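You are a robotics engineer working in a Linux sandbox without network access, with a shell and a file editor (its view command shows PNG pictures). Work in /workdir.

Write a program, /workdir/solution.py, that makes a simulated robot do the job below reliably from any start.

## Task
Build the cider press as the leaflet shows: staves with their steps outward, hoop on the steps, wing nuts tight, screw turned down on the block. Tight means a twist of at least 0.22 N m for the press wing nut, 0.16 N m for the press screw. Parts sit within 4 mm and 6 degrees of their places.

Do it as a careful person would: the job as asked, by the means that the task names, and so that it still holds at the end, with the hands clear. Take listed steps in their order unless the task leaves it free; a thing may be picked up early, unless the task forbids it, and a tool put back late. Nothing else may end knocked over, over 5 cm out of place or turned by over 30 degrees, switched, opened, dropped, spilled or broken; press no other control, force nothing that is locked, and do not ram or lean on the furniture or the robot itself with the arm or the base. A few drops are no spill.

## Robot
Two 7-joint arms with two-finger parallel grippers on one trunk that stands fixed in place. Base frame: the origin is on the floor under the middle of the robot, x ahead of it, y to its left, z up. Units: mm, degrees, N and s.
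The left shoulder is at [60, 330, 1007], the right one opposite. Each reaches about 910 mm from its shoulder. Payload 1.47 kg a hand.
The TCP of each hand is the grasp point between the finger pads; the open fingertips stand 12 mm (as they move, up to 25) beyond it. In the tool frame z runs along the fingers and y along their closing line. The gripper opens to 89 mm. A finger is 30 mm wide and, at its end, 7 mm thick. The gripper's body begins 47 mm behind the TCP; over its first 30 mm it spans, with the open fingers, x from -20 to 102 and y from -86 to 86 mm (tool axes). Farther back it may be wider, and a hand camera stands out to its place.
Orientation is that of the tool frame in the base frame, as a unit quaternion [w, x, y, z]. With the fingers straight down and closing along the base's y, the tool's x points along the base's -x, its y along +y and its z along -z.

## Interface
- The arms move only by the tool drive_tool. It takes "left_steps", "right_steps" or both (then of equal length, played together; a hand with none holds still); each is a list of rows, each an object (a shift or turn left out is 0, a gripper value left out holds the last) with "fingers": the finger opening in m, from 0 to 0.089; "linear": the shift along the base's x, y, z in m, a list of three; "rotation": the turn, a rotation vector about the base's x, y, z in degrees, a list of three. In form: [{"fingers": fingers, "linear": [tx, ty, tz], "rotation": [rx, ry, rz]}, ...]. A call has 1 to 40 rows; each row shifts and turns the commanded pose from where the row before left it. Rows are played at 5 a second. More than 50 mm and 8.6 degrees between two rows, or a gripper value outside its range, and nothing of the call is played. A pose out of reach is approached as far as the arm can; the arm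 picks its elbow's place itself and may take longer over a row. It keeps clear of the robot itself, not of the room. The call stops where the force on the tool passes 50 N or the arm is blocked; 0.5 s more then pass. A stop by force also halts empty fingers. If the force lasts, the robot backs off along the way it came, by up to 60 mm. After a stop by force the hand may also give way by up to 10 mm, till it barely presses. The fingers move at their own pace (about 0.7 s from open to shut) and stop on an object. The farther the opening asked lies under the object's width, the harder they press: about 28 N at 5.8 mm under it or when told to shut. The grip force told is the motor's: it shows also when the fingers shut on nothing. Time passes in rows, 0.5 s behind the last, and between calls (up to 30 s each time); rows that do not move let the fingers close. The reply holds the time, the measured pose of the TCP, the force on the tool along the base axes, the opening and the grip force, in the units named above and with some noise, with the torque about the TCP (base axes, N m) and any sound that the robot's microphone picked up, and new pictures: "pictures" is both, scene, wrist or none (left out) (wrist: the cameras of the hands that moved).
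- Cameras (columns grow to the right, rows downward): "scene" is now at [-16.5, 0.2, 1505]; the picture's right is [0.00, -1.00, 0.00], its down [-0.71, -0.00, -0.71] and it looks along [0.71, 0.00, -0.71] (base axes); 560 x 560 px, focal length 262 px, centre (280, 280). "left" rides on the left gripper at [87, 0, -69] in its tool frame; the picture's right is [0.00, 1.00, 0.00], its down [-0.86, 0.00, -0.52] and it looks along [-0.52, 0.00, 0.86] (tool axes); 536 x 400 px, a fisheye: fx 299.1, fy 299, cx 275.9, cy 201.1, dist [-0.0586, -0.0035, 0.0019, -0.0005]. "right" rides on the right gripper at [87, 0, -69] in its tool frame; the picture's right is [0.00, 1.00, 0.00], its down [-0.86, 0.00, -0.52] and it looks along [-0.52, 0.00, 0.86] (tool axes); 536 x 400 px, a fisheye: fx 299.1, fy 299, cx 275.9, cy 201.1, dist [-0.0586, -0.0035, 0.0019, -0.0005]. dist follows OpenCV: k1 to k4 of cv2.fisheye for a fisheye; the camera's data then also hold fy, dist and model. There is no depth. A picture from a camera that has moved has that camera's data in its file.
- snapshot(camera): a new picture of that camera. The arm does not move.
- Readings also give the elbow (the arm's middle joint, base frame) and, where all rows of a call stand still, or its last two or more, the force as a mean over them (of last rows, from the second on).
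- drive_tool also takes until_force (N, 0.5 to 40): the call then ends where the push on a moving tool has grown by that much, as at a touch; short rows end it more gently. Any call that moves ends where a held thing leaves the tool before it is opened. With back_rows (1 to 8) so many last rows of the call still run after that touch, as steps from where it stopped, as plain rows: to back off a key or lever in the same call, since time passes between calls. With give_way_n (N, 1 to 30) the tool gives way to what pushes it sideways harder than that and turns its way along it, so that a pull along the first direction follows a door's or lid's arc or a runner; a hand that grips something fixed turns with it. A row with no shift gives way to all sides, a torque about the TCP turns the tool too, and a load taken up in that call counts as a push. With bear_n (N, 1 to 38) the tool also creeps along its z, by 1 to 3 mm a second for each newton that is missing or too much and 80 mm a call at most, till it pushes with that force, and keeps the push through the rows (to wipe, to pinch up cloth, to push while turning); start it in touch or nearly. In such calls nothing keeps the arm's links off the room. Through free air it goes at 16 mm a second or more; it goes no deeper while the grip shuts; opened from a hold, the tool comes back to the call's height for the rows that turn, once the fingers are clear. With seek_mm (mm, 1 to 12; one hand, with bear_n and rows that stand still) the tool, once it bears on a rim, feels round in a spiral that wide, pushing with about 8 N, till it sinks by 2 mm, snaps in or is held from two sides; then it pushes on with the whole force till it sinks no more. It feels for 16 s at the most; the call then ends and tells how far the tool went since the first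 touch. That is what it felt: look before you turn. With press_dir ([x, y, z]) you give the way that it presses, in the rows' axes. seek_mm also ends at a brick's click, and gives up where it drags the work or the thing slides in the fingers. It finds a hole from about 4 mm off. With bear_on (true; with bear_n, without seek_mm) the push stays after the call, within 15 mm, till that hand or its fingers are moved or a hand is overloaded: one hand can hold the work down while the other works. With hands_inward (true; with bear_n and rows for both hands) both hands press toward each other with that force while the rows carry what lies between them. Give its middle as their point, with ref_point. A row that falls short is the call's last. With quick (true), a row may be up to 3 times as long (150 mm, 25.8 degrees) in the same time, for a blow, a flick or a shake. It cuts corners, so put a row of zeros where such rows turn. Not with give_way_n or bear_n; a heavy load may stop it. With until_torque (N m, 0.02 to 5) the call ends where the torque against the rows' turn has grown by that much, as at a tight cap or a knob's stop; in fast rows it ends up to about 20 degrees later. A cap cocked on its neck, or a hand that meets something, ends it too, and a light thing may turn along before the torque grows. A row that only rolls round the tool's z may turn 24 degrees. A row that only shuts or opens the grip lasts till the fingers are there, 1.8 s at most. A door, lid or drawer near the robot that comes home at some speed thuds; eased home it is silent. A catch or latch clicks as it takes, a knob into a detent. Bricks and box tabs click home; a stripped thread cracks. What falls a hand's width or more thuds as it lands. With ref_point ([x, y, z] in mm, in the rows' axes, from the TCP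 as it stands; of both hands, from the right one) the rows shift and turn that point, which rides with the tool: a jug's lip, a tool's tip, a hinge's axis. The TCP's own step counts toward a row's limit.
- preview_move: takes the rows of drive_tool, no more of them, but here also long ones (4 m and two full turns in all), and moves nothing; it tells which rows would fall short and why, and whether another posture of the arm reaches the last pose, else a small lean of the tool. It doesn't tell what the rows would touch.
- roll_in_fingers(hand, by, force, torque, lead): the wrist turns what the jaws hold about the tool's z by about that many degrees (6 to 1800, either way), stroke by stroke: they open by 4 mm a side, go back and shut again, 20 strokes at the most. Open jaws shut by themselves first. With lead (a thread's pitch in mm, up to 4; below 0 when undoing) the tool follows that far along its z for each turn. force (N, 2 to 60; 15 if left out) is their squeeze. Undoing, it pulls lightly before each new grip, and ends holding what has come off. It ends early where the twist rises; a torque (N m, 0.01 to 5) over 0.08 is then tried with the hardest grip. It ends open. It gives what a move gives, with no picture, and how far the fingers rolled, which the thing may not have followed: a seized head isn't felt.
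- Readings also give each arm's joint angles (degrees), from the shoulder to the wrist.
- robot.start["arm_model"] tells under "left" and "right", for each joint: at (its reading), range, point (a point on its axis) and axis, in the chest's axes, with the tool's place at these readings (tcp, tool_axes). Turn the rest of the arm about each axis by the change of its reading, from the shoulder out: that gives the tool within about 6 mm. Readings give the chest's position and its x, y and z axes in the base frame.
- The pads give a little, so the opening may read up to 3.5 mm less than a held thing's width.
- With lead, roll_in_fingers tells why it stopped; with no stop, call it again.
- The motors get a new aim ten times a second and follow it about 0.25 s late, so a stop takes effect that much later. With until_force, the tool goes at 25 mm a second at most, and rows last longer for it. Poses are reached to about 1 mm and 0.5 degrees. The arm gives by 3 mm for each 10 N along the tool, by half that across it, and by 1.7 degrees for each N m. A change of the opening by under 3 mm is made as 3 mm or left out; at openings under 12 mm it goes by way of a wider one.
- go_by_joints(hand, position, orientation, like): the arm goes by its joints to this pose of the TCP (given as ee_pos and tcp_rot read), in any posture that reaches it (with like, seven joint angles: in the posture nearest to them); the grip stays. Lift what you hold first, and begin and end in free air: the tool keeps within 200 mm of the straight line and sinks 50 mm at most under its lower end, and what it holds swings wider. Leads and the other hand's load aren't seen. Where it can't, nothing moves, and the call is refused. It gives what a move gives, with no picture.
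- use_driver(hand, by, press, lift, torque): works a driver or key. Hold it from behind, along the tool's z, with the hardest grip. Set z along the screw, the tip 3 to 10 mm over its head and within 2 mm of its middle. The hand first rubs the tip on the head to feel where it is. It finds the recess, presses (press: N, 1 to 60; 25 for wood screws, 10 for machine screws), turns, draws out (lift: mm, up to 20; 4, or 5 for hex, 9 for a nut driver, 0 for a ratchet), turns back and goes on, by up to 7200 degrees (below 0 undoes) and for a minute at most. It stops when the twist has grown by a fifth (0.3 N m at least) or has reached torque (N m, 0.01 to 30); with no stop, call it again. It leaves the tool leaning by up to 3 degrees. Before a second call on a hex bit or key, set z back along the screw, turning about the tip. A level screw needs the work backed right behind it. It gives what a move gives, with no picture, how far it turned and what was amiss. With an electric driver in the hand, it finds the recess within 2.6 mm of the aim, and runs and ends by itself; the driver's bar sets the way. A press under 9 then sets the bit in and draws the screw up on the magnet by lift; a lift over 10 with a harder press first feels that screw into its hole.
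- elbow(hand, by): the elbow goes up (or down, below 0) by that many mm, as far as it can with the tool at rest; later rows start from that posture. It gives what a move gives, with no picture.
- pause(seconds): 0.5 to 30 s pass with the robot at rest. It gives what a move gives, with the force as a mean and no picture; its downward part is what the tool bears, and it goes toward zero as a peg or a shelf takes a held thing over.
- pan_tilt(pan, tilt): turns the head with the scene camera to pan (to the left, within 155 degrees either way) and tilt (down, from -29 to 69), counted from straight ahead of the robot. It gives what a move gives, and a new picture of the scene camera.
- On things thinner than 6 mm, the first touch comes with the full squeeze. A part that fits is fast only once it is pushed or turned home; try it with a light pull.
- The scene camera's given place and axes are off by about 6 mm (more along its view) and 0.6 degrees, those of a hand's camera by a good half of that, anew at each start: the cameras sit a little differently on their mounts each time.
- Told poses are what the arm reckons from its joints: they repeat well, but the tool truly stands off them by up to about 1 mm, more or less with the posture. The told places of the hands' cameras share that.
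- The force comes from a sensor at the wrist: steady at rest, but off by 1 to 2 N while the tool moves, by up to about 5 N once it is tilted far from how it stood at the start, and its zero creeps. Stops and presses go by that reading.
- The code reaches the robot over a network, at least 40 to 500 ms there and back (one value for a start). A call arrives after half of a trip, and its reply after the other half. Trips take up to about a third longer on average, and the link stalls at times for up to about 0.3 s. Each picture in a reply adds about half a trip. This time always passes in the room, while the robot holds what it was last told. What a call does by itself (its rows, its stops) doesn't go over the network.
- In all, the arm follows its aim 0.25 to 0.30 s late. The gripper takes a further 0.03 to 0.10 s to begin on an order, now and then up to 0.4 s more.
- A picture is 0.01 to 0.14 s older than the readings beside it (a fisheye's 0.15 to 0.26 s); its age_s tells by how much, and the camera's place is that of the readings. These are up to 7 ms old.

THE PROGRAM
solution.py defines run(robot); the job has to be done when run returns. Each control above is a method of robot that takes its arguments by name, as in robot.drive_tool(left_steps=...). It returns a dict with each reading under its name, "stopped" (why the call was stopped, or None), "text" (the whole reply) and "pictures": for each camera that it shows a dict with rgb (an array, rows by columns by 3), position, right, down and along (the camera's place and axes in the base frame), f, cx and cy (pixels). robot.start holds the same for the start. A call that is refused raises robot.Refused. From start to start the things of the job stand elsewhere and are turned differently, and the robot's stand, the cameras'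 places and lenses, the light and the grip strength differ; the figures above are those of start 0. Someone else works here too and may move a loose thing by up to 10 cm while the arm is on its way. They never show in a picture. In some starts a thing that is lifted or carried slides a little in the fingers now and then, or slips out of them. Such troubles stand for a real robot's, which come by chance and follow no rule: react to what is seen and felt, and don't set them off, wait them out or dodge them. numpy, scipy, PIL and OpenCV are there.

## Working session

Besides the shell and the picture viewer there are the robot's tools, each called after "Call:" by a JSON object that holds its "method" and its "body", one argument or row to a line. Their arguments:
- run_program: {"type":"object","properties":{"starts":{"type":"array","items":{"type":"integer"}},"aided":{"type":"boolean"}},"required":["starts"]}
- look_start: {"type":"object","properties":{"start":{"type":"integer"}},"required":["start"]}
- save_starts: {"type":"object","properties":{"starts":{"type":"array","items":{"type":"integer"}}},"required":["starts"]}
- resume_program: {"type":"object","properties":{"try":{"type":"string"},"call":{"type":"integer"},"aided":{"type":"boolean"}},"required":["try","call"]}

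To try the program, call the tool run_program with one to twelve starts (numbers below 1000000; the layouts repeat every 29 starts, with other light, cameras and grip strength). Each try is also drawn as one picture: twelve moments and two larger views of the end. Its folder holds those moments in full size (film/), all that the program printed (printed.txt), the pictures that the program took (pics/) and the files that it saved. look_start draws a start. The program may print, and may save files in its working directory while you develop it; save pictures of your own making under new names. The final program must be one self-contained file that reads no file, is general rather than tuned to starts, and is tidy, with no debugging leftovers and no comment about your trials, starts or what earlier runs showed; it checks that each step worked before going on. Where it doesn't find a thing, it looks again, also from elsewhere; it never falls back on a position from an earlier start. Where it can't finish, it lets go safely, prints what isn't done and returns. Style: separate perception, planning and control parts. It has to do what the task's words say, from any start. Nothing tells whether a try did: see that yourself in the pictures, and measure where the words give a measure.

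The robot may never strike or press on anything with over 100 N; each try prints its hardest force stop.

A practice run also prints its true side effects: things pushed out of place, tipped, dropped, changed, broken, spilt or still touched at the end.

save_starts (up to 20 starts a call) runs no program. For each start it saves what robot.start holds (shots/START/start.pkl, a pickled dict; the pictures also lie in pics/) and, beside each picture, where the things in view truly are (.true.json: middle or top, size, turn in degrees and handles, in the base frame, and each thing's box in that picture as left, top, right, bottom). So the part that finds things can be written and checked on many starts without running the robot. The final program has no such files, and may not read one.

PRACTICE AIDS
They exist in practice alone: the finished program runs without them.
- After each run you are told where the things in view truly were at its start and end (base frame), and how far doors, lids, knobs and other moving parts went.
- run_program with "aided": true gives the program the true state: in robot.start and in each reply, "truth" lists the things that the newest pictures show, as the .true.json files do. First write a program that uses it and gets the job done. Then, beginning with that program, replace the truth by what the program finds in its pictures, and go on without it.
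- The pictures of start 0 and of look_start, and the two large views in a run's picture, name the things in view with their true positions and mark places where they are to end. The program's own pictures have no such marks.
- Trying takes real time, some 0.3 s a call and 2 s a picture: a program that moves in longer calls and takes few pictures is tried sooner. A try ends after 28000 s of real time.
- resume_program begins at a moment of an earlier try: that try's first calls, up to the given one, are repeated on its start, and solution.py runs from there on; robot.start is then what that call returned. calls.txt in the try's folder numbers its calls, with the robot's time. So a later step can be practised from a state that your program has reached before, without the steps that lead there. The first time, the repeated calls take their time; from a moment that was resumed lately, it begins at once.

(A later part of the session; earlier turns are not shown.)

```bash
cd /workdir; cat src/i_lookout.py src/f_bench.py src/e_search.py
```

```text
# ======================================================================================
# Control: looking round
# ======================================================================================

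TABLE_HEIGHT = 740.0        # roughly; the pictures give it exactly
TALLEST_PART = 140.0
SUPPLIES = [LEAFLET, FULL_RACK, FULL_RACK, HOOP, BLOCK, BEAM, COLLAR, COLLAR, NUT, NUT, FULL_STAND]

# Views of the left hand as (point, distance, direction, tilt); those of the right are their mirror images.
TABLE_VIEWS = [((640, 400, 0), 390, 10, 31), ((850, 330, 0), 390, 0, 42), ((590, 60, 0), 390, -30, 31)]
PRESS_VIEWS = [((0, -10, TRAY), 345, 15, 60), ((0, -10, TRAY), 340, -25, 45), ((0, -10, TRAY), 380, -60, 55)]


class Lookout:
    """Moves the hands' cameras about and keeps the bench up to date."""

    def __init__(self, rig):
        self.rig = rig

    def poses(self, arm, views, origin, scatter):
        """The tool's poses for a list of views; with a scatter they differ from time to time."""
        for point, distance, direction, tilt in views:
            x, y, turn = self.rig.dice.uniform(-1, 1, 3) * scatter
            yield view_of(origin + np.multiply(point, (1, arm.sign, 1)) + (x, y, 0), distance, arm.sign * direction + turn / 2, tilt)

    def sweep(self, scatter):
        """Pictures from both hands, which stay high over a table of which nothing is known yet."""
        pictures = []
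        for arm in self.rig.arms.values():
            arm.go_home()
            arm.set_fingers(FULL_OPENING)
        for arm in self.rig.arms.values():
            for pose in self.poses(arm, TABLE_VIEWS, TABLE_HEIGHT * UP, scatter):
                arm.slide(pose, 45)
                pictures.append(arm.look())
            arm.slide(arm.home, 45)
        return pictures

    def survey(self, scatter):
        """Finds the press, calibrates the hands' cameras on it and finds the parts."""
        pictures = self.sweep(scatter)
        learn_table_colour(pictures, TABLE_HEIGHT)
        press = find_press(pictures, TABLE_HEIGHT)
        if press is None:
            raise Trouble('the press was not found')
        self.rig.bench = Bench(press, [])
        self.rig.bench.height += TALLEST_PART
        try:
            pictures += self.visit([(side, pose) for side, arm in self.rig.arms.items()
                                    for pose in self.poses(arm, PRESS_VIEWS, press[:3, 3], scatter)])
        finally:
            self.rig.park()
        press = calibrate(pictures, press)
        if press is None:
            raise Trouble('the cameras could not be calibrated')
        bench = self.rig.bench = Bench(press, SUPPLIES)
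        bench.take_stock(pictures, bench.lost)
        bench.palettes = learn_palettes(bench.charts(pictures))

    def visit(self, views):
        """Pictures from those of the (side, pose) views that can be reached."""
        pictures = []
        for side, pose in sorted(views, key=lambda view: self.rig.arms[view[0]].is_home):
            arm = self.rig.arms[side]
            if self.rig.bench.room(whole_hand(round(FULL_OPENING)), pose) > 15 and strain(side, pose) < np.inf:
                with contextlib.suppress(NoWay):
                    self.rig.go(arm, pose, FULL_OPENING)
                    pictures.append(arm.look())
        if not pictures:
            raise Trouble('no view could be reached')
        return pictures

    def look_round(self, scatter):
        bench = self.rig.bench
        return self.visit([(side, pose) for side, arm in self.rig.arms.items()
                           for views, origin in ((TABLE_VIEWS, bench.height * UP), (PRESS_VIEWS, bench.press.pose[:3, 3]))
                           for pose in self.poses(arm, views, origin, scatter)])

    def seek(self, group, pictures, hunches):
        """Has a close look at the places where a lost part may lie, and tells whether it was found."""
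        bench, shape = self.rig.bench, group[0].shape
        for hunch in hunches:
            middle, close = carry(hunch, shape.middle), []
            with contextlib.suppress(Trouble):
                close = self.visit(close_views(bench, middle, 170 + shape.size))
            wide = sorted(pictures, key=lambda picture: np.linalg.norm(picture.project(middle) - picture.centre))
            seen = bench.pin_down(close + wide[:max(0, 4 - len(close))], shape, hunch)
            if seen:
                bench.restore(group, seen.pose)
                return True
        return False

    def review(self, scatter):
        """Looks the whole table over, follows what has moved and searches for what is lost."""
        bench, pictures = self.rig.bench, self.look_round(scatter)
        for thing in [thing for thing in bench.things[1:] if thing.shape not in KINDS]:
            bench.check(pictures, bench.group(thing))
        bench.take_stock(pictures, [group for group in bench.lost if group[0].shape not in KINDS])
        for thing in [thing for thing in bench.things if thing.shape in KINDS]:
            bench.check(pictures, [thing])
        for thing in [thing for thing in bench.things if thing.doubtful or thing in bench.strays()]:
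            bench.lose([thing])
        for group in [group for group in bench.lost if group[0].shape in KINDS]:
            if not (bench.on_press(group[0]) and self.seek(group, pictures, [group[0].pose])):
                self.seek(group, pictures, bench.hunches(pictures, group[0])[:3])


# ======================================================================================
# Perception: what stands where
# ======================================================================================

STANDING = (4, 4, 0.01, 0.01, 0.01, 4)      # spread of a guess for a thing that stands on the table


class Trouble(Exception):
    """A step did not go as planned."""


class Thing:
    def __init__(self, shape, pose, holder=None):
        self.shape, self.pose, self.holder = shape, pose, holder
        self.fitted = self.doubtful = False
        self.mishaps = collections.Counter()        # how often each arm and grip has failed on it

    @property
    def middle(self):
        return carry(self.pose, self.shape.middle)


def joined(group):
    """The shape of things together, in the frame of the first."""
    if len(group) == 1:
        return group[0].shape
    back = inverse(group[0].pose)
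    return Shape(*[piece for thing in group for piece in thing.shape.placed(back @ thing.pose)],
                 period=max(thing.shape.period for thing in group))


def relocate(group, pose):
    """Moves things together so that the first comes to a pose."""
    change = pose @ inverse(group[0].pose)
    for thing in group:
        thing.pose = change @ thing.pose


class Bench:
    """The table and all that is known to be on it."""

    def __init__(self, press, supplies):
        self.press = Thing(PRESS, press)
        self.height = press[2, 3]
        self.things = [self.press]
        self.lost = []          # groups of things that are still to be found
        self.palettes = {}
        for shape in supplies:
            holder, contents = CONTENTS.get(shape, (shape, []))
            holder = Thing(holder, np.eye(4))
            self.lost.append([holder] + [Thing(part, at, holder) for part, at in contents])

    def loose(self, shape):
        return [thing for thing in self.things if thing.shape is shape and not thing.fitted]

    def on_press(self, thing):
        points = carry(inverse(self.press.pose) @ thing.pose, thing.shape.skin())
        return (np.abs(points[:, :2]) < PRESS.pieces[0].half[:2] - 5).all(1).any()

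    def strays(self):
        """Loose parts that lie on the press."""
        return [thing for shape in KINDS for thing in self.loose(shape) if self.on_press(thing)]

    def group(self, thing):
        """The things that move as one with this: a holder and all that stands in it, the holder first."""
        holder = thing.holder or thing
        return [holder] + [other for other in self.things if other.holder is holder]

    def lose(self, group):
        group[0].holder, group[0].fitted, group[0].doubtful = None, False, False
        self.things = [thing for thing in self.things if thing not in group]
        self.lost.append(group)

    def restore(self, group, pose):
        relocate(group, pose)
        self.lost.remove(group)
        self.things += group

    def blockers(self, *skip):
        return [(thing.shape, thing.pose) for thing in self.things if thing not in skip]

    def around(self, point, reach, skip=()):
        return [thing for thing in self.things
                if thing not in skip and np.linalg.norm(thing.middle - point) < reach + thing.shape.size]

    def apart(self, points, skip, far):
        """How far the points stay from the things, or `far` if that is less."""
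        middle = (points.min(0) + points.max(0)) / 2
        for thing in self.around(middle, np.linalg.norm(points.max(0) - middle) + far, skip):
            far = thing.shape.gap(carry(inverse(thing.pose), points), far)
        return far

    def room(self, shape, pose, skip=(), far=50.0, step=7.0):
        """How far a shape at a pose stays from the table and from the things."""
        points = carry(pose, shape.skin(step))
        return self.apart(points, skip, min(far, points[:, 2].min() - self.height))

    def fine_room(self, shape, pose, skip=(), far=12.0):
        """The same, exact enough for fingers that reach in between parts."""
        least = self.room(shape, pose, skip, far, 3.0)
        for thing in self.around(pose[:3, 3], 80, skip) if least > 0 else ():
            least = shape.gap(carry(inverse(pose) @ thing.pose, thing.shape.skin()), least)
        return least

    def standing(self, pictures, shape):
        """The best sighting of a further thing of this shape that stands on the table, or None."""
        blockers = self.blockers()
        guesses = proposals(pictures, shape, shift(z=self.height), WORK_AREA, blockers, 4 if shape.size > 90 else 2)
        sightings = [Sighting(pictures, shape, pose, STANDING, blockers) for _, pose in guesses]
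        sightings = [seen for seen in sightings
                     if seen.quality > SURE and self.room(shape, seen.pose, far=0, step=4.0) > -2]
        return max(sightings, key=lambda seen: seen.quality, default=None)

    def take_stock(self, pictures, groups):
        """Looks for lost things that stand on the table, large ones first."""
        for group in sorted(groups, key=lambda group: -joined(group).size):
            seen = self.standing(pictures, joined(group))
            if seen:
                self.restore(group, seen.pose)

    def check(self, pictures, group):
        """Follows a thing, with what it holds, as far as it has shifted, or counts it as lost."""
        thing = group[0]
        seen = Sighting(pictures, thing.shape, thing.pose, (1.5, 1.5, 0.3, 0.1, 0.1, 1.5), self.blockers(thing))
        if seen.count < 25:
            return
        if seen.quality < SURE / 2 or not (seen.sharp or thing.fitted):
            self.lose(group)
        elif not thing.fitted and np.linalg.norm(carry(seen.pose, thing.shape.middle) - thing.middle) > 1.5:
            relocate(group, seen.pose)

    def charts(self, pictures):
        return [Chart(picture, self.blockers(), self.height) for picture in pictures]

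    def hunches(self, pictures, thing):
        """Poses in which a lost part may lie, well apart; those that fit well and lie near its last place come first."""
        (near, far), (right, left) = WORK_AREA
        shape, poses = thing.shape, []
        traces = Traces(self.charts(pictures), self.palettes, shape, (near, right, self.height), (far, left, self.height + 290), 4.0)
        seen = self.standing(pictures, shape)
        guesses = [(worth - np.linalg.norm((carry(pose, shape.middle) - thing.middle)[:2]) / 800, pose)
                   for worth, pose in ([(1, seen.pose)] if seen else []) + traces.guesses() if worth > 0.15]
        for _, pose in sorted(guesses, key=lambda guess: -guess[0]):
            middle = carry(pose, shape.middle)
            if all(np.linalg.norm(carry(other, shape.middle) - middle) > 50 for other in poses) and self.room(shape, pose) < 22:
                poses.append(pose)
        return poses

    def berths(self, shape):
        """The places for a part in racks, stands and the press, turned in the ways that they allow."""
        turns = range(0, 180, 30) if shape in (NUT, SCREW) else (0, 180)
        return [thing.pose @ at @ spin(z=turn) for thing in self.things for part, at in BERTHS.get(thing.shape, [])
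                for turn in turns if part is shape]

    def pin_down(self, pictures, shape, hunch):
        """The best sighting of a lost part that lies any way round near a hunch, or None."""
        def sight(pose):
            return Sighting(pictures, shape, pose, (2, 2, 2, *turns), blockers, pose @ shift(*shape.middle))

        def best(sightings):
            return max(sightings, key=lambda seen: seen.quality + 0.02 * (lean(seen.pose) < 30)
                       - (self.room(shape, seen.pose, hollow, 0, 4.0) < -4))

        middle, reach, blockers = carry(hunch, shape.middle), shape.size + 25, self.blockers()
        low = np.maximum(middle - reach, [-np.inf, -np.inf, self.height])
        traces = Traces(self.charts(pictures), self.palettes, shape, low, middle + reach, max(1.2, reach / 50))
        turns = np.minimum(10, 150 / np.maximum(np.roll(shape.extent, 1), np.roll(shape.extent, 2)))
        hollow = [thing for thing in self.things if thing.shape in (RACK, STAND, PRESS, BEAM)]
        seen = best([sight(pose) for pose in [hunch, *traces.variants(60)]])
        seen = best([seen] + [sight(seen.pose @ flip) for flip in shape.flips()]
                    + [Sighting(pictures, shape, pose, (0.7, 0.7, 0.5, 0.3, 0.3, 1 + 10 * (shape in (NUT, SCREW))), blockers)
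                       for pose in self.berths(shape) if np.linalg.norm(carry(pose, shape.middle) - middle) < 30])
        if not seen.sharp or self.room(shape, seen.pose, hollow, 0, 4.0) < -4:
            return None
        level = shape.levelled(seen.pose)
        if np.linalg.norm(turn_between(level, seen.pose)) < 8:
            flat = Sighting(pictures, shape, level, (1, 1, 1, 0.01, 0.01, 2), blockers)
            seen = flat if flat.quality > 0.95 * seen.quality else seen
        return seen


def find_press(pictures, height):
    """The pose of the press with its long side across the robot's view, or None."""
    guesses = proposals(pictures, PRESS, shift(z=height), WORK_AREA, [], 2)
    seen = max((Sighting(pictures, PRESS, pose, (5, 5, 5, 0.01, 0.01, 3), []) for _, pose in guesses),
               key=lambda seen: seen.support)
    turn = heading(seen.pose)
    return seen.pose @ spin(z=wrap(turn, 180) - turn) if seen.support > 0.35 else None


# ======================================================================================
# Perception: finding things
# ======================================================================================

SURE = 0.2                          # least quality of a sighting that is believed
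SHARP = 0.38                        # least share of its edges that a thing shows
SHINY = {NUT: 0.35, SCREW: 0.3}     # the same for bright steel, which mirrors the table


def agreement(pictures, shape, pose, blockers):
    """How well the pictures show the shape's colours where it would be, from 0 to 1."""
    points = carry(pose, shape.skin(round(2 + shape.size / 12)))
    values = [np.zeros(1)]
    for picture in pictures:
        pixels, eye = picture.project(points), picture.pose[:3, 3]
        rays = (points - eye) / np.linalg.norm(points - eye, axis=1, keepdims=True)
        hits = [other.hit(carry(inverse(at), eye), rays @ at[:3, :3])
                for other, at in [(shape, pose), *picture.hand(), *blockers]]
        depth, stuff = hits[0]
        shown = picture.shows(pixels) & (depth <= np.min([hit[0] for hit in hits], axis=0))
        values += [sample(image, pixels[None])[0][shown & (stuff == name)] for name, image in picture.colours().items()]
    return np.concatenate(values).mean()


class Sighting:
    """A shape's pose, improved from a guess by fitting its edges to pictures.

    The spread tells how far off the guess may be: three shifts and three turns in the frame `axes`,
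    or else along the base axes through the shape's middle.
    """

    def __init__(self, pictures, shape, guess, spread, blockers, axes=None):
        axes = shift(*carry(guess, shape.middle)) if axes is None else axes
        spread, self.pose = np.array(spread, float), guess
        backs = [inverse(picture.pose) @ axes for picture in pictures]
        near = min(np.linalg.norm(back[:3, 3]) for back in backs)
        reach = np.clip(2.5 * 300 / near * (spread[:3].max() + np.radians(spread[3:].max()) * shape.size), 4, 40)
        for first in (True, False):
            start = inverse(axes) @ self.pose
            outlines = [Outline(picture, shape, self.pose, [*picture.hand(), *blockers]) for picture in pictures]
            fit = Fit(outlines, lambda x: [back @ small_move(x) @ start for back in backs], spread)
            fit.search(round(reach)).settle() if first else fit.settle((2, 2))
            self.pose = axes @ small_move(fit.x) @ start
        self.support, self.count, self.error = fit.support, fit.count, fit.error
        self.agreement = agreement(pictures, shape, self.pose, blockers)
        self.quality = self.support * self.agreement * min(1, self.count / 20)
        self.sharp = self.quality > SURE / 2 and self.support > SHINY.get(shape, SHARP)


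def probes(shape, rest, cell):
    """Points that tell a resting shape from what is round it: rows of x, y, z and weight for each stuff."""
    half = np.ceil((shape.size + np.linalg.norm(carry(rest, shape.middle)[:2])) / cell) + 6
    side = np.arange(-half, half + 1) * cell
    spots = np.stack(np.meshgrid(side, side, [0.0]), -1).reshape(-1, 3)
    sky = 1e5 * UP
    depth, stuff = shape.hit(carry(inverse(rest), sky), (spots - sky) / sky[2] @ rest[:3, :3])
    inside = np.isfinite(depth)
    storey = max(10, 4 * cell)
    spots[inside, 2] = storey * np.round((sky[2] - depth[inside]) / storey)
    away, nearest = distance_transform_edt(~inside.reshape(len(side), -1), return_indices=True)
    spots[:, 2] = spots[:, 2].reshape(away.shape)[tuple(nearest)].ravel()
    band = (away.ravel() > 1) & (away.ravel() < 4.5)
    names = [name for name in sorted(set(stuff[inside]) - {None})]
    share = {name: np.mean(stuff[inside] == name) for name in names}
    found = {name: np.column_stack([spots, (stuff == name) / inside.sum()])[inside & (stuff == name)] for name in names}
    main = max(share, key=share.get)
    found[main] = np.vstack([found[main], np.column_stack([spots, band / -band.sum()])[band]])
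    return found


def overhead(pictures, masks, grid, stuff):
    """How much each of the points in a grid looks like a stuff; near and steep views count most."""
    total, weights = 0.0, 1e-3
    for picture, mask in zip(pictures, masks):
        pixels, line = picture.project(grid), picture.pose[:3, 3] - grid
        weight = sample(mask, pixels) * picture.shows(pixels) * (300 * line[..., 2] / (line ** 2).sum(-1)) ** 4
        total, weights = total + weight * sample(picture.colours()[stuff], pixels), weights + weight
    return np.float32(total / weights)


def proposals(pictures, shape, rest, area, blockers, count):
    """The likeliest poses for a shape that lies as in `rest`, but anywhere in the area and turned any way."""
    cell = np.clip(shape.size / 25, 1.5, 5)
    marks = probes(shape, shift(z=-rest[2, 3]) @ rest, cell)
    half = int(max(np.linalg.norm(rows[:, :2], axis=1).max() for rows in marks.values()) / cell) + 2
    xs, ys = (np.arange(low - half * cell, high + half * cell, cell) for low, high in area)
    grid = np.stack(np.meshgrid(xs, ys, [rest[2, 3]], indexing='ij'), -1)[:, :, 0]
    masks = [picture.free(blockers) for picture in pictures]
    layers = [(overhead(pictures, masks, grid + z * UP, stuff), rows[rows[:, 2] == z])
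              for stuff, rows in marks.items() for z in np.unique(rows[:, 2])
              if np.abs(rows[rows[:, 2] == z, 3]).sum() > 0.03]
    turns = np.arange(0, shape.period, 7.5)
    scores = np.zeros((len(turns), len(xs) - 2 * half, len(ys) - 2 * half), np.float32)
    for score, turn in zip(scores, turns):
        for image, rows in layers:
            kernel = np.zeros((2 * half + 1, 2 * half + 1), np.float32)
            at = np.rint(carry(spin(z=turn), rows[:, :3]) / cell).astype(int) + half
            np.add.at(kernel, (at[:, 0], at[:, 1]), rows[:, 3])
            score += cv2.matchTemplate(image, kernel, cv2.TM_CCORR)
    found = []
    for _ in range(count):
        k, i, j = np.unravel_index(scores.argmax(), scores.shape)
        found.append((scores[k, i, j], shift(xs[i + half], ys[j + half]) @ spin(z=turns[k]) @ rest))
        alike = np.abs(wrap(turns - turns[k], shape.period)) < 25
        scores[alike, max(i - 4, 0):i + 5, max(j - 4, 0):j + 5] = -1
    return found


class Chart:
    """What the known things and the table should show in a picture, at every second pixel."""
    PACE = 2
    BINS = np.array([[-0.4, 1.3, 56], [-1.1, 0.6, 44], [-1.8, 1.2, 30]])     # from, to and count for each tint

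    def __init__(self, picture, things, height):
        self.picture = picture
        grid = np.stack(np.meshgrid(*[np.arange(0.0, n, self.PACE) for n in picture.size]), -1)
        rays = picture.rays(grid).reshape(-1, 3) @ picture.pose[:3, :3].T
        eye = picture.pose[:3, 3]
        depths = [(height - eye[2]) / np.minimum(rays[:, 2], -1e-3)]
        depths += [shape.hit(carry(inverse(pose), eye), rays @ pose[:3, :3])[0] for shape, pose in things]
        self.depth = np.float32(np.min(depths, axis=0).reshape(grid.shape[:2]))
        self.free = picture.free()[::self.PACE, ::self.PACE]
        nearest, shapes = np.argmin(depths, axis=0), [None] + [shape for shape, _ in things]
        spots = eye + rays * depths[0][:, None]
        beside = np.any([(spots[:, k] < low) | (spots[:, k] > high) for k, (low, high) in enumerate(WORK_AREA)], axis=0)
        self.beside = (beside & (nearest == 0)).reshape(self.depth.shape)
        self.masks = {shape: np.uint8(np.isin(nearest, [k for k, other in enumerate(shapes) if other is shape])).reshape(self.depth.shape)
                      for shape in shapes}
        low, high, count = self.BINS.T
        tints = picture.tints()[::self.PACE, ::self.PACE] - picture.mount.table
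        self.bins = tuple(np.moveaxis(np.clip((tints - low) / (high - low) * count, 0, count - 1).astype(int), -1, 0))

    def novelty(self, shape, palettes):
        """Per pixel: from -1 where it looks like what is known to be there, to 1 where it looks like the shape."""
        stuffs = {piece.stuff for piece in shape.pieces}
        like = np.max([self.picture.colours()[stuff] for stuff in stuffs], axis=0)[::self.PACE, ::self.PACE]
        new = 2e-4 * like + (palettes[shape][self.bins] if shape in palettes else 0)
        old = 3e-5 + np.max([cv2.dilate(mask, np.ones((3, 3))) * palettes[known][self.bins]
                             for known, mask in self.masks.items() if known in palettes], axis=0)
        novelty = (new - old) / (new + old)
        return np.float32(np.where(self.beside, np.minimum(novelty, 0.3), novelty))


def learn_palettes(charts):
    """How common each colour is on each shape; None stands for the table."""
    palettes = {}
    for shape in charts[0].masks:
        counts = np.zeros(Chart.BINS[:, 2].astype(int))
        for chart in charts:
            inside = (cv2.erode(chart.masks[shape], np.ones((2, 2))) > 0) & (chart.free > 0) & ~chart.beside
            np.add.at(counts, tuple(bins[inside] for bins in chart.bins), 1)
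        palettes[shape] = gaussian_filter(counts, 1.0) / (counts.sum() + 20)
    return palettes


class Traces:
    """Where in a box of space the pictures show a shape's colours that nothing known accounts for."""

    def __init__(self, charts, palettes, shape, low, high, cell):
        self.shape, self.low, self.cell = shape, np.array(low, float), cell
        xs, ys, zs = (np.arange(a, b, cell) for a, b in zip(low, high))
        floor = np.stack(np.meshgrid(xs, ys, [0.0], indexing='ij'), -1)[:, :, 0]
        total, weights = np.zeros((2, len(xs), len(ys), len(zs)), np.float32)
        for chart in charts:
            novelty, picture = chart.novelty(shape, palettes), chart.picture
            for k, z in enumerate(zs):
                pixels, far = picture.project(floor + z * UP), np.linalg.norm(floor + z * UP - picture.pose[:3, 3], axis=-1)
                at = pixels / Chart.PACE
                weight = picture.shows(pixels) * sample(chart.free, at) * (far < sample(chart.depth, at) + 2) * 300 / far
                total[..., k] += weight * sample(novelty, at)
                weights[..., k] += weight
        self.scores = np.pad(total / (weights + 0.6) - 0.3 * np.exp(-weights), 1, constant_values=-1)
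        self.dice = np.random.default_rng(0)
        points = shape.middle + (shape.extent + 8) * self.dice.uniform(-1, 1, (30000, 3))
        distance = shape.distance(points)
        self.inside = points[distance < -0.7][:120] - shape.middle
        self.shell = points[(distance > 3) & (distance < 7)][:80] - shape.middle

    def worth(self, turns, places):
        """How well the shape, turned and with its middle at each place, fills the traces."""
        def mean(points):
            at = np.rint((points @ turns.transpose(0, 2, 1) + places[:, None] - self.low) / self.cell).astype(int) + 1
            return self.scores[tuple(np.moveaxis(np.clip(at, 0, np.array(self.scores.shape) - 1), -1, 0))].mean(1)
        return mean(self.inside) - 0.3 * mean(self.shell).clip(-0.5)

    def climb(self, turns, places, scale):
        """Improves poses by random steps; gives (worth, pose) pairs, the best first."""
        worth = self.worth(turns, places)
        for share in np.geomspace(scale, 0.08, 90):
            angles = self.dice.normal(size=places.shape) * share * np.minimum(0.5, 6 / self.shape.extent[[1, 2, 0]].clip(self.shape.extent[[2, 0, 1]]))
            new_turns = turns @ Rotation.from_rotvec(angles).as_matrix()
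            new_places = places + self.dice.normal(size=places.shape) * 5 * share
            new_worth = self.worth(new_turns, new_places)
            better = new_worth > worth
            turns[better], places[better], worth[better] = new_turns[better], new_places[better], new_worth[better]
        poses = np.tile(np.eye(4), (len(worth), 1, 1))
        poses[:, :3, :3], poses[:, :3, 3] = turns, places - turns @ self.shape.middle
        return [(worth[k], poses[k]) for k in np.argsort(-worth)]

    def guesses(self):
        """Poses that fill the traces well, as (worth, pose) pairs, the best first."""
        chance = gaussian_filter(self.scores, 1.0)[1:-1, 1:-1, 1:-1].clip(1e-3).astype(float) ** 3
        cells = np.unravel_index(self.dice.choice(chance.size, 20000, p=chance.ravel() / chance.sum()), chance.shape)
        turns = Rotation.from_quat(self.dice.normal(size=(20000, 4)) * np.where(np.arange(20000)[:, None] % 4, 1, [0.1, 0.1, 1, 1])).as_matrix()
        anchors = self.inside[self.dice.integers(len(self.inside), size=20000)]
        places = self.low + np.column_stack(cells) * self.cell - np.einsum('nij,nj->ni', turns, anchors)
        best = np.argsort(-np.concatenate([self.worth(turns[k:k + 4000], places[k:k + 4000]) for k in range(0, 20000, 4000)]))[:400]
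        return self.climb(turns[best], places[best], 1.5)

    def variants(self, count):
        """The best guess, and the other ways round in which the shape could lie there."""
        guesses = self.guesses()
        top, pose = guesses[0]
        turns = np.repeat(pose[:3, :3] @ Rotation.create_group('O').as_matrix(), 3, axis=0)
        guesses += self.climb(turns, np.tile(carry(pose, self.shape.middle), (len(turns), 1)), 0.6)
        skin, kept = self.shape.skin(), []
        for worth, pose in sorted(guesses, key=lambda guess: -guess[0]):
            if len(kept) < count and worth > top - 0.25 and all(
                    self.shape.distance(carry(inverse(other) @ pose, skin)).max() > 4.5 for other in kept):
                kept.append(pose)
        return kept
```

```bash
cd /workdir; ls runs/028_start11 | head -30; cat dev/t18.py; grep -n "pin_down" runs/028_start1*/log.txt | cut -c1-170; du -sh runs; df -h . | tail -1
```

```text
calls.txt
film
film.png
log.txt
pics
printed.txt
r0125_hunches_STAVE_1.pkl
r0143_pin_down_STAVE_2.pkl
r0158_pin_down_STAVE_3.pkl
r0173_pin_down_STAVE_4.pkl
r0285_hunches_STAVE_5.pkl
r0303_hunches_STAVE_7.pkl
r0303_pin_down_STAVE_6.pkl
r0303_pin_down_STAVE_6_0.jpg
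r0303_pin_down_STAVE_6_1.jpg
r0303_pin_down_STAVE_6_2.jpg
r0303_pin_down_STAVE_6_3.jpg
r0303_pin_down_STAVE_6_4.jpg
r0318_hunches_STAVE_9.pkl
r0318_pin_down_STAVE_8.pkl
r0318_pin_down_STAVE_8_0.jpg
r0318_pin_down_STAVE_8_1.jpg
r0318_pin_down_STAVE_8_2.jpg
r0318_pin_down_STAVE_8_3.jpg
r0318_pin_down_STAVE_8_4.jpg
r0336_pin_down_STAVE_10.pkl
r0351_pin_down_STAVE_11.pkl
r0436_hunches_STAVE_12.pkl
r0454_hunches_STAVE_14.pkl
r0454_pin_down_STAVE_13.pkl
exec(open('/workdir/dev/rc.py').read())
for f in sys.argv[1:]:
    b,pics,sh,args,tr=case(f); t=time.time()
    if 'hunches' in f:
        H=b.hunches(pics,Thing(sh,args[0]) if args else [g[0] for g in b.lost if g[0].shape is sh][0]); print(f[-32:],[(carry(h,sh.middle).round(),) for h in H[:4]],'%.0fs'%(time.time()-t))
    else:
        s=b.pin_down(pics,sh,*args); print(f[-32:],carry(args[0],sh.middle).round(),s and (carry(s.pose,sh.middle).round(),'lean%.0f s%.2f a%.2f n%d'%(lean(s.pose),s.support,s.agreement,s.count),nearest(tr,carry(s.pose,sh.middle))),'%.0fs'%(time.time()-t))
        if len(sys.argv)==2: ov(pics,[(sh,s.pose if s else args[0])],b,half=min(70,sh.size*1.6),scale=3 if sh.size>40 else 4,cols=3 if sh.size>40 else 5)
runs/028_start11/log.txt:132: 143   318  pin_down STAVE None 20s
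runs/028_start11/log.txt:133: 158   344  pin_down STAVE None 23s
runs/028_start11/log.txt:134: 173   372  pin_down STAVE None 10s
runs/028_start11/log.txt:229: 303   637  pin_down STAVE (array([565.7, 223.9, 812.6]), 'lean9 s0.43 q0.39') 14s
runs/028_start11/log.txt:232: 318   680  pin_down STAVE (array([593.9, 235.8, 808.4]), 'lean35 s0.65 q0.63') 18s
runs/028_start11/log.txt:235: 336   728  pin_down STAVE None 11s
runs/028_start11/log.txt:236: 351   754  pin_down STAVE None 28s
runs/028_start11/log.txt:304: 454   953  pin_down STAVE (array([579.5, 127.7, 745. ]), 'lean90 s0.65 q0.60') 12s
runs/028_start11/log.txt:307: 472  1001  pin_down STAVE (array([602.2, 235. , 810.5]), 'lean25 s0.52 q0.51') 18s
runs/028_start11/log.txt:310: 490  1052  pin_down STAVE (array([588.2, 275.9, 806.6]), 'lean9 s0.59 q0.57') 17s
runs/028_start11/log.txt:313: 508  1099  pin_down STAVE None 14s
runs/028_start11/log.txt:314: 523  1126  pin_down STAVE None 9s
runs/028_start11/log.txt:400: 672  1381  pin_down STAVE (array([ 653.6, -231.4,  814.9]), 'lean1 s0.55 q0.52') 18s
runs/028_start11/log.txt:403: 687  1424  pin_down STAVE None 15s
runs/028_start11/log.txt:404: 702  1452  pin_down STAVE None 12s
runs/028_start11/log.txt:440: 767  1581  pin_down STAVE (array([ 654.3, -232.3,  815. ]), 'lean1 s0.47 q0.45') 12s
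runs/028_start11/log.txt:443: 782  1622  pin_down STAVE None 9s
runs/028_start11/log.txt:444: 797  1650  pin_down STAVE None 9s
runs/028_start11/log.txt:499: 892  1823  pin_down STAVE (array([643.3, 113.1, 766. ]), 'lean90 s0.57 q0.54') 14s
runs/028_start11/log.txt:504: 910  1868  pin_down STAVE None 11s
runs/028_start11/log.txt:506: 928  1916  pin_down STAVE None 9s
runs/028_start11/log.txt:507: 943  1942  pin_down STAVE None 10s
runs/028_start11/log.txt:576:1031  2123  pin_down STAVE None 12s
runs/028_start11/log.txt:584:1046  2165  pin_down STAVE (array([635.3, 329.6, 756.3]), 'lean80 s0.75 q0.73') 9s
runs/028_start11/log.txt:587:1064  2208  pin_down STAVE None 10s
runs/028_start11/log.txt:588:1079  2235  pin_down STAVE None 10s
runs/028_start12/log.txt:125: 147   317  pin_down STAVE (array([ 578. , -187.9,  818. ]), 'lean0 s0.54 q0.49') 21s
runs/028_start12/log.txt:197: 251   547  pin_down STAVE (array([656. , 214.9, 805. ]), 'lean0 s0.78 q0.73') 32s
runs/028_start12/log.txt:261: 354   761  pin_down STAVE (array([ 601.7, -118.7,  772.8]), 'lean84 s0.60 q0.57') 27s
runs/028_start12/log.txt:325: 451   962  pin_down STAVE (array([ 679.1, -238.6,  821. ]), 'lean0 s0.55 q0.52') 34s
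runs/028_start13/log.txt:123: 137   297  pin_down STAVE None 21s
runs/028_start13/log.txt:124: 152   325  pin_down STAVE None 15s
runs/028_start13/log.txt:200: 254   544  pin_down STAVE (array([645.6, 218.9, 804. ]), 'lean0 s0.64 q0.60') 18s
runs/028_start13/log.txt:203: 272   599  pin_down STAVE None 11s
runs/028_start13/log.txt:204: 287   626  pin_down STAVE None 10s
runs/028_start13/log.txt:205: 302   652  pin_down STAVE None 12s
runs/028_start13/log.txt:268: 407   857  pin_down STAVE (array([ 682.7, -273.8,  804. ]), 'lean11 s0.55 q0.54') 13s
runs/028_start13/log.txt:271: 425   909  pin_down STAVE (array([ 671.1, -233.2,  807.1]), 'lean29 s0.54 q0.51') 28s
runs/028_start13/log.txt:274: 443   958  pin_down STAVE None 12s
runs/028_start13/log.txt:275: 458   986  pin_down STAVE None 13s
runs/028_start13/log.txt:331: 538  1151  pin_down STAVE (array([ 666. , -236. ,  808.9]), 'lean30 s0.61 q0.56') 14s
runs/028_start13/log.txt:334: 553  1188  pin_down STAVE None 16s
runs/028_start13/log.txt:335: 568  1217  pin_down STAVE None 13s
runs/028_start13/log.txt:377: 641  1365  pin_down STAVE (array([ 633.9, -204.7,  817. ]), 'lean0 s0.56 q0.52') 17s
runs/028_start13/log.txt:380: 656  1413  pin_down STAVE (array([ 680.7, -258.5,  773.4]), 'lean90 s0.66 q0.64') 14s
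runs/028_start13/log.txt:383: 671  1458  pin_down STAVE None 17s
runs/028_start13/log.txt:384: 686  1486  pin_down STAVE None 12s
runs/028_start14/log.txt:117: 145   335  pin_down STAVE None 18s
runs/028_start14/log.txt:118: 160   366  pin_down STAVE None 23s
runs/028_start14/log.txt:194: 262   594  pin_down STAVE (array([640.2, 224.5, 807.8]), 'lean0 s0.64 q0.60') 16s
runs/028_start14/log.txt:197: 280   642  pin_down STAVE None 7s
runs/028_start14/log.txt:198: 295   670  pin_down STAVE None 8s
runs/028_start14/log.txt:260: 400   900  pin_down STAVE (array([ 707.4, -171.5,  751.5]), 'lean90 s0.73 q0.63') 17s
runs/028_start14/log.txt:263: 415   947  pin_down STAVE None 19s
runs/028_start14/log.txt:264: 430   977  pin_down STAVE None 10s
runs/028_start14/log.txt:327: 529  1175  pin_down STAVE (array([ 660.4, -244.4,  816.9]), 'lean0 s0.58 q0.57') 18s
runs/028_start14/log.txt:330: 544  1219  pin_down STAVE None 12s
runs/028_start14/log.txt:331: 559  1248  pin_down STAVE None 12s
runs/028_start15/log.txt:118: 149   348  pin_down STAVE (array([ 683.6, -213.4,  817.7]), 'lean0 s0.60 q0.58') 17s
runs/028_start15/log.txt:213: 274   621  pin_down STAVE (array([662.1, 231.7, 805.9]), 'lean0 s0.59 q0.57') 14s
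runs/028_start15/log.txt:277: 370   831  pin_down STAVE (array([753.4, 224. , 745.6]), 'lean90 s0.78 q0.72') 23s
runs/028_start15/log.txt:342: 470  1042  pin_down STAVE (array([ 683.5, -323. ,  765.7]), 'lean88 s0.52 q0.50') 20s
runs/028_start15/log.txt:345: 485  1098  pin_down NUT None 12s
runs/028_start15/log.txt:346: 500  1139  pin_down NUT None 13s
runs/028_start15/log.txt:347: 518  1185  pin_down NUT (array([639.8,  17.5, 755.1]), 'lean58 s0.55 q0.25') 12s
runs/028_start16/log.txt:123: 145   320  pin_down STAVE (array([ 512.8, -243.5,  755.4]), 'lean104 s0.54 q0.52') 20s
runs/028_start16/log.txt:194: 247   549  pin_down STAVE (array([667. , 230.4, 804.2]), 'lean0 s0.67 q0.48') 19s
runs/028_start16/log.txt:267: 350   763  pin_down STAVE (array([ 671.2, -274. ,  808.3]), 'lean11 s0.52 q0.48') 20s
runs/028_start16/log.txt:270: 368   813  pin_down STAVE (array([ 671.9, -230.6,  809.4]), 'lean28 s0.58 q0.54') 26s
runs/028_start16/log.txt:330: 466  1009  pin_down STAVE (array([ 672.5, -260.1,  774. ]), 'lean90 s0.54 q0.50') 13s
runs/028_start16/log.txt:375: 542  1148  pin_down STAVE (array([624.7, 327.9, 773.6]), 'lean91 s0.64 q0.61') 16s
runs/028_start16/log.txt:378: 557  1191  pin_down STAVE (array([610.5, 283.4, 813.6]), 'lean9 s0.45 q0.42') 12s
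runs/028_start16/log.txt:381: 572  1239  pin_down NUT None 12s
runs/028_start16/log.txt:417: 640  1375  pin_down NUT None 9s
runs/028_start16/log.txt:419: 655  1422  pin_down STAVE (array([622.6, 333.4, 774.6]), 'lean91 s0.65 q0.61') 14s
runs/028_start16/log.txt:460: 721  1552  pin_down NUT None 17s
runs/028_start16/log.txt:477: 736  1552  pin_down STAVE (array([608.9, 294.6, 797.5]), 'lean9 s0.55 q0.53') 14s
4.2G	runs
/dev/vda        252G  5.7G   76G   7% /
```

```bash
cd /workdir; cat src/h_control.py src/k_fork.py src/b_shapes.py
```

```text
# ======================================================================================
# Control: the arms
# ======================================================================================

HOME_JOINTS = [0, -10, 0, 90, 0, 100, 0]
SLIDE = 12.0        # so far a load may have slid down in the fingers unseen


class Dropped(Trouble):
    """The held thing left the fingers."""


class NoWay(Trouble):
    """There is no free way to a pose."""


class Arm:
    def __init__(self, robot, side):
        self.robot, self.side = robot, side
        self.sign = 1 if side == 'left' else -1
        self.home = shift(480, 400 * self.sign, 1100) @ aimed(0, 20)
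        self.mount, self.camera_places = Mount(), []
        self.load = self.grip = None        # the thing in the fingers, and how it was taken
        self.held = self.taken = None       # its pose in the tool frame: as last seen, and as last known for sure
        self.note(robot.start)

    def note(self, reply):
        self.reply = reply
        w, x, y, z = self.read('tcp_rot')
        self.pose = shift(*self.read('ee_pos'))
        self.pose[:3, :3] = Rotation.from_quat([x, y, z, w]).as_matrix()
        if self.load:
            self.load.pose = self.pose @ self.held

    def call(self, control, **arguments):
        try:
            return getattr(self.robot, control)(**arguments)
        except self.robot.Refused as refusal:
            raise Trouble(f'the robot refused {control}: {refusal}') from refusal

    def read(self, name):
        return np.array(self.reply[f'{self.side}_{name}'], float)

    @property
    def opening(self):
        return float(self.read('grip_width'))

    @property
    def state(self):
        return state_of(self.side, self.pose, self.sign * self.read('joint angles')[6])

    @property
    def is_home(self):
        return np.linalg.norm(self.pose[:3, 3] - self.home[:3, 3]) < 10

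    def body(self):
        """The hand with its load and the room for that to slide, in the tool frame."""
        hand = whole_hand(round(self.opening))
        if not self.load:
            return hand
        slid = moved(self.held, -SLIDE * self.pose[2, :3])
        return Shape(*hand.pieces, *self.load.shape.placed(self.held), *self.load.shape.placed(slid))

    def rows(self, poses):
        poses = [self.pose, *poses]
        return [{'linear': ((b[:3, 3] - a[:3, 3]) / 1000).tolist(), 'rotation': turn_between(a, b).tolist()}
                for a, b in zip(poses, poses[1:])]

    def play(self, rows, look=False, **options):
        """Plays rows, and tells whether they ran to their end."""
        for k in range(0, len(rows), 40):
            wish = {'pictures': 'wrist'} if look and k + 40 >= len(rows) else {}
            self.note(self.call('drive_tool', **{f'{self.side}_steps': rows[k:k + 40]}, **wish, **options))
            if self.load and ('left the tool' in (self.reply['stopped'] or '') or self.opening < min(self.grip.width / 3, 2)):
                raise Dropped(f'the {KINDS[self.load.shape].name} slipped out of the fingers')
            if self.reply['stopped']:
                return False
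        return True

    def reaches(self, poses):
        try:
            return 'every row is in reach' in self.call('preview_move', **{f'{self.side}_steps': self.rows(poses)})
        except Trouble:
            return False

    def follow(self, poses):
        """Moves through free air."""
        if not self.play(self.rows(poses)):
            raise Trouble(f'the {self.side} arm was held up on its way')
        if np.linalg.norm(self.pose[:3, 3] - poses[-1][:3, 3]) > 6 or np.linalg.norm(turn_between(self.pose, poses[-1])) > 3:
            raise Trouble(f'the {self.side} arm fell short')

    def line(self, goal, step):
        count = int(max(np.linalg.norm(goal[:3, 3] - self.pose[:3, 3]) / step,
                        np.linalg.norm(turn_between(self.pose, goal)) / min(step / 2, 8))) + 1
        return [blend(self.pose, goal, (k + 1) / count) for k in range(count)]

    def slide(self, goal, step=12.0):
        """A short, straight move."""
        self.follow(self.line(goal, step))

    def feel(self, goal, force=5.0, step=4.0):
        """A slow, straight move that ends at a touch; tells whether the way was free."""
        return self.play(self.rows(self.line(goal, step)), until_force=force)

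    def raised(self, most):
        """The pose drawn up by so much, or by less where the arm cannot stretch that far."""
        poses = [withdrawn(self.pose, rise) if not self.load else moved(self.pose, rise * UP) for rise in np.linspace(most, most / 2, 4)]
        return next((pose for pose in poses if stretch(self.side, pose) < FULL_STRETCH), poses[-1])

    def set_fingers(self, opening):
        self.play([{'fingers': min(opening, FULL_OPENING) / 1000}])

    def rest(self):
        """Stands still for a moment, which gives steady readings of force and torque."""
        self.play([{}] * 2)

    def go_home(self):
        """Takes up the home pose by the joints, which also gives the elbow its best place."""
        x, y, z, w = Rotation.from_matrix(self.home[:3, :3]).as_quat().tolist()
        self.note(self.call('go_by_joints', hand=self.side, position=self.home[:3, 3].tolist(),
                            orientation=[w, x, y, z], like=HOME_JOINTS))

    def look(self):
        """A picture by the hand's camera, taken at rest."""
        self.play([{}] * 2, look=True)
        picture = Picture(self.reply['pictures'][self.side], self.mount, self.opening)
        if self.mount.table is None:
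            self.camera_places.append(inverse(self.pose) @ picture.told)
            places = np.array(self.camera_places)
            self.mount.told = shift(*places[:, :3, 3].mean(0))
            self.mount.told[:3, :3] = Rotation.from_matrix(places[:, :3, :3]).mean().as_matrix()
        self.pose = picture.tool
        return picture


class Rig:
    """Both arms and the bench that they share; one arm waits at home while the other works."""

    def __init__(self, robot):
        self.arms = {side: Arm(robot, side) for side in SHOULDERS}
        self.bench = None
        self.dice = np.random.default_rng(0)

    def route(self, arm, goal):
        """Takes a hand and its load to a pose by a free way; a load keeps back from the table's edge."""
        for limit in ((WELL_IN, 0.7), (WELL_IN, 0), (560, 0), (480, 0)) if arm.load else ((520, 0), (450, 0), (400, 0)):
            router = Router(self.bench, arm.side, arm.body(), [arm.load], arm.state, state_of(arm.side, goal), *limit)
            way = router.way(self.dice)
            if way and arm.reaches(waypoints(way)):
                return arm.follow(router.poses(way))
        raise NoWay(f'the {arm.side} arm has no free way')

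    def go(self, arm, goal, opening=None):
        self.park(but=arm)
        if opening is not None and abs(opening - arm.opening) > 2:
            arm.set_fingers(opening)
        self.route(arm, goal)

    def park(self, but=None):
        for arm in self.arms.values():
            if arm is not but and not arm.is_home:
                self.route(arm, arm.home)
                arm.go_home()


# ======================================================================================
# Control: turning nuts and the screw home
# ======================================================================================

class Thread:
    """A part that is turned home with the two fingers as a fork round its wings or bar.

    run: how far it goes down from its seat; tight: the twist that the task asks for, N m.
    The fork's tips stand `level` over the part's underside, `gap` apart, and leave the part's way
    for the stroke back by opening to `wide` and rising by `hop`.
    """

    def __init__(self, pitch, run, tight, level, gap, wide, hop, tilt, ahead):
        self.pitch, self.run, self.tight = pitch, run, tight
        self.level, self.gap, self.wide, self.hop, self.tilt, self.ahead = level, gap, wide, hop, tilt, ahead


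THREADS = {NUT: Thread(pitch=1.5, run=9, tight=0.22, level=9.5, gap=21, wide=52, hop=0, tilt=16, ahead=1),
           SCREW: Thread(pitch=2.5, run=11.5, tight=0.16, level=87, gap=29, wide=89, hop=18, tilt=26, ahead=4)}


class Fork:
    """Turns one part that sits at the start of its thread, half a turn at a stroke."""
    FIRST, LAST = -80.0, 100.0      # the roll of the hand at the ends of a stroke
    CLEAR = 38.0                    # so far up the fork is free of the part

    def __init__(self, rig, thing, place):
        self.rig, self.thing, self.thread = rig, thing, THREADS[thing.shape]
        self.axis, self.end = place[:3, 3] * (1, 1, 0), place[2, 3] - self.thread.run
        self.arm = rig.arms['left' if self.axis[1] > rig.bench.press.pose[1, 3] + 50 else 'right']
        self.direction = bearing(self.arm.side, self.axis)

    @property
    def level(self):
        return self.thing.pose[2, 3]

    def pose(self, roll, rise=0.0):
        thread = self.thread
        point = self.axis + (max(self.level, self.end) + thread.level + rise) * UP + thread.ahead * toward(self.direction)
        return moved(aimed(self.direction, thread.tilt) @ spin(z=roll) @ shift(z=-fingertip(thread.gap)), point)

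    @property
    def roll(self):
        return 10 + wrap(heading(inverse(self.pose(10)) @ self.arm.pose))

    def roll_to(self, stop, step, **options):
        """Rolls the hand, and tells whether it got there; a part that runs on ahead of the fork does not stop it."""
        for _ in range(8):
            count = int(abs(stop - self.roll) / step) + 1
            if self.arm.play([{'rotation': (self.arm.pose[:3, 2] * (stop - self.roll) / count).tolist()}] * count, **options):
                return True
            if 'left the tool' not in self.arm.reply['stopped']:
                break
        return False

    def twist(self):
        """The torque on the tool about the thread."""
        self.arm.rest()
        lever = (self.arm.pose[:3, 3] - self.axis) / 1000
        return self.arm.read('wrist_torque')[2] + np.cross(lever, self.arm.read('contact_force'))[2]

    def sight(self):
        """Looks how the part is turned, and whether it is about as far down as the strokes should have brought it."""
        picture, thing = self.arm.look(), self.thing
        guesses = [shift(*self.axis[:2], level) @ spin(z=turn) for turn in range(0, 180, 20)
                   for level in np.linspace(self.end, self.end + self.thread.run, 3)]
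        seen = max((Sighting([picture], thing.shape, guess, (0.5, 0.5, 1.5, 0.1, 0.1, 6), self.rig.bench.blockers(thing))
                    for guess in guesses), key=lambda seen: seen.quality)
        if seen.quality < SURE:
            raise Trouble(f'the {KINDS[thing.shape].name} is not on its thread')
        level = np.clip(max(self.level, self.end), seen.pose[2, 3] - 3, seen.pose[2, 3] + 3)
        thing.pose = shift(*self.axis[:2], level) @ spin(z=heading(seen.pose))

    def stroke(self, idle):
        """Turns the part as far as the wrist goes; tells whether it ran freely."""
        start = self.roll
        for _ in range(3):
            free = self.roll_to(self.LAST, 7, until_torque=0.12)
            if free or self.twist() - idle > 0.07:
                break
        turn = self.roll - start
        self.thing.pose = self.thing.pose @ shift(z=-turn / 360 * self.thread.pitch) @ spin(z=-turn)
        return free

    def run_down(self):
        """Strokes till the part no longer runs freely; gives the twist reading of the idle hand."""
        arm, thread = self.arm, self.thread
        for _ in range(int(2 * thread.run / thread.pitch) + 8):
            arm.slide(self.pose(self.roll), 8)
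            arm.set_fingers(thread.gap)
            idle = self.twist()
            if not self.stroke(idle):
                break
            self.release(thread.hop)
            self.roll_to(self.FIRST, 23)
        return idle

    def release(self, rise):
        self.arm.set_fingers(self.thread.wide)
        if rise:
            self.arm.slide(self.pose(self.roll, rise), 8)

    def tighten(self, idle):
        """Turns on in small steps to well over the twist asked for; gives the twist that was reached."""
        most = loaded = self.twist()
        while self.thread.tight * 1.7 > loaded - idle > most - idle - 0.1 and self.roll < self.LAST + 35:
            if not self.roll_to(self.roll + 2, 3) or abs(self.arm.opening - self.thread.gap) > 12:
                break
            loaded = self.twist()
            most = max(most, loaded)
        self.roll_to(self.roll - 10, 3)
        return most - self.twist()

    def screw_home(self):
        """Tells whether the part ended tight and all the way down."""
        self.rig.go(self.arm, self.pose(10, self.CLEAR), self.thread.wide)
        self.sight()
        self.rig.go(self.arm, self.pose(10 + wrap(self.direction - heading(self.thing.pose) - 10, 180), self.CLEAR))
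        twist = self.tighten(self.run_down())
        self.release(self.CLEAR)
        self.sight()
        return twist > 1.3 * self.thread.tight and self.level < self.end + 3


# ======================================================================================
# Shapes: each part has its origin in the middle of its underside, with z up
# ======================================================================================

def both(half):
    return -half, half


ROUND = 1       # the period of a shape that is alike all round
TRAY, SLOT_FLOOR, SLOT_RING = 40.0, 20.0, 70.0
POST_SPAN, SHOULDER, POST_TOP = 122.0, 190.0, 242.0
STAVE_HEIGHT, STEP_HEIGHT = 120.0, 96.0

PRESS = Shape(
    Box(both(99), both(144), (0, 19), 'red'),
    Tube(92, (19, TRAY - 0.1), None),
    Box((-119, -88), both(12), (25, TRAY), None),
    *[Box((62.35, 77.65), both(14.6), (TRAY - 0.2, TRAY), 'dark', spin(z=a)) for a in range(0, 360, 30)],
    *[Tube(radius, z, stuff, at=shift(y=side * POST_SPAN)) for side in (-1, 1)
      for radius, z, stuff in ((8.5, (19, SHOULDER), None), (5, (SHOULDER, POST_TOP), 'steel'))], period=180)
STAVE = Shape(Box(both(7), both(14), (0, STEP_HEIGHT), 'wood'),
              Box((-7, 1), both(14), (STEP_HEIGHT, STAVE_HEIGHT), 'wood'))
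RACK = Shape(Box(both(68), both(54), (0, 20), 'wood'))
HOOP = Shape(Tube(77, (0, 22), 'dark', bore=73.6),
             Box(both(6.6), (76, 102), (1, 22), 'dark'), Box(both(6.6), (-102, -76), (1, 22), 'dark'), period=180)
BLOCK = Shape(Tube(59, (0, 16), 'wood'), Tube(18, (16, 126), 'wood'), Tube(13.8, (126, 130), 'steel'), period=ROUND)
BEAM = Shape(Box(both(17.9), both(142), (0, 26), 'red'),
             Tube(12.9, (25.9, 26.1), 'brass', bore=6.9), Tube(6.9, (25.9, 26.1), 'dark'),
             *[Tube(5.8, (25.9, 26.1), 'dark', at=shift(y=side * POST_SPAN)) for side in (-1, 1)], period=180)
COLLAR = Shape(Tube(13, (0, 8), 'brass', bore=5.6), period=ROUND)
NUT = Shape(Tube(9, (0, 10), 'steel', bore=5.3),
            Box((8.8, 19), both(1.9), (4, 23.6), 'steel'), Box((-19, -8.8), both(1.9), (4, 23.6), 'steel'),
            period=180)
SCREW = Shape(Tube(5.9, (0, 87), 'steel'), Tube(10.9, (87, 105), 'dark'),
              Tube(6.4, both(35.7), 'dark', at=shift(z=96) @ spin(y=90)), period=180)
STAND = Shape(Tube(30, (0, 5.3), 'wood'), Tube(18, (5.3, 42), 'wood'), period=ROUND)
LEAFLET = Shape(Box((0, 2), both(210), (0, 301), 'print', spin(y=28.8)), Box((0, 191), both(210), (0, 2), 'print'))

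IN_RACK = [(STAVE, shift(x, y, 6)) for x in (46, 0, -46) for y in (-26, 26)]
IN_STAND = [(SCREW, shift(z=9))]
FULL_RACK = Shape(*RACK.pieces, *[piece for shape, at in IN_RACK for piece in shape.placed(at)])
FULL_STAND = Shape(*STAND.pieces, *[piece for shape, at in IN_STAND for piece in shape.placed(at)], period=180)
CONTENTS = {FULL_RACK: (RACK, IN_RACK), FULL_STAND: (STAND, IN_STAND)}

# The leaflet's steps: each part with its seat in the frame of the press.
LEAFLET_STEPS = ([(STAVE, spin(z=angle) @ shift(SLOT_RING, 0, SLOT_FLOOR))
                  for angle in (0, 30, 60, 90, 120, 150, -30, -60, -90, -120, -150, 180)]
                 + [(HOOP, shift(z=SLOT_FLOOR + STEP_HEIGHT)), (BLOCK, shift(z=TRAY)), (BEAM, shift(z=SHOULDER))]
                 + [(COLLAR, shift(0, side * POST_SPAN, 216)) for side in (1, -1)]
                 + [(NUT, shift(0, side * POST_SPAN, 233)) for side in (1, -1)] + [(SCREW, shift(z=184.5))])
BERTHS = {RACK: IN_RACK, STAND: IN_STAND, PRESS: LEAFLET_STEPS}


def fingertip(opening):
    """How far the fingertips stand beyond the TCP; they swing on links of 55 mm."""
    return np.sqrt(55 ** 2 - (opening / 2 - 9) ** 2) - 29.9


def gripper(opening):
    """The hand in the tool frame."""
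    return gripper_in_whole_mm(round(opening))


@functools.lru_cache(maxsize=None)
def gripper_in_whole_mm(opening):
    gap, tip = opening / 2, fingertip(opening)
    pieces = [Box((-22, 28), both(44), (-95, -47), None), Box((-33, 36), both(15), (-155, -85), None),
              Box((-55, -26), both(17.5), (-118, -83), None), Box((28, 73), both(6), (-130, -90), None),
              Tube(55, (-280, -155), None)]
    for side in (-1, 1):
        pieces += [Tube(27, (-85, -47), None, at=shift(2, side * 24)), Tube(35, (-155, -85), None, at=shift(1, side * 14)),
                   Box(both(15), (side * gap, side * (gap + 7)), (tip - 45, tip), 'dark'),
                   Box(both(15), (side * (gap + 2), side * (gap + 13)), (tip - 50, tip - 12), None),
                   Box(both(16), (side * (gap + 2), side * (gap + 30)), (tip - 72, tip - 40), None),
                   Box(both(9), (side * 20, side * (56 + gap * 0.67)), (-75, -34), None)]
    return Shape(*pieces)


def fingers(opening):
    """The ends of the two fingers, as the hand's camera sees them."""
    gap, tip = opening / 2, fingertip(opening)
    pieces = [Box(both(20), both(90), (-90, tip - 38), None)]
    for side in (-1, 1):
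        pieces += [Box((-15, 13), (side * gap, side * (gap + 2)), (tip - 36, tip - 1.9), 'dark'),
                   Box(both(15), (side * (gap + 2), side * (gap + 7.5)), (tip - 15, tip - 2.2), 'dark'),
                   Box(both(15), (side * (gap + 2), side * (gap + 12)), (tip - 38, tip - 15), None)]
    return Shape(*pieces, plain=True)


@functools.lru_cache(maxsize=None)
def whole_hand(opening):
    return Shape(*gripper(opening).pieces, Box((73, 105), both(15), (-95, -65), None))
```

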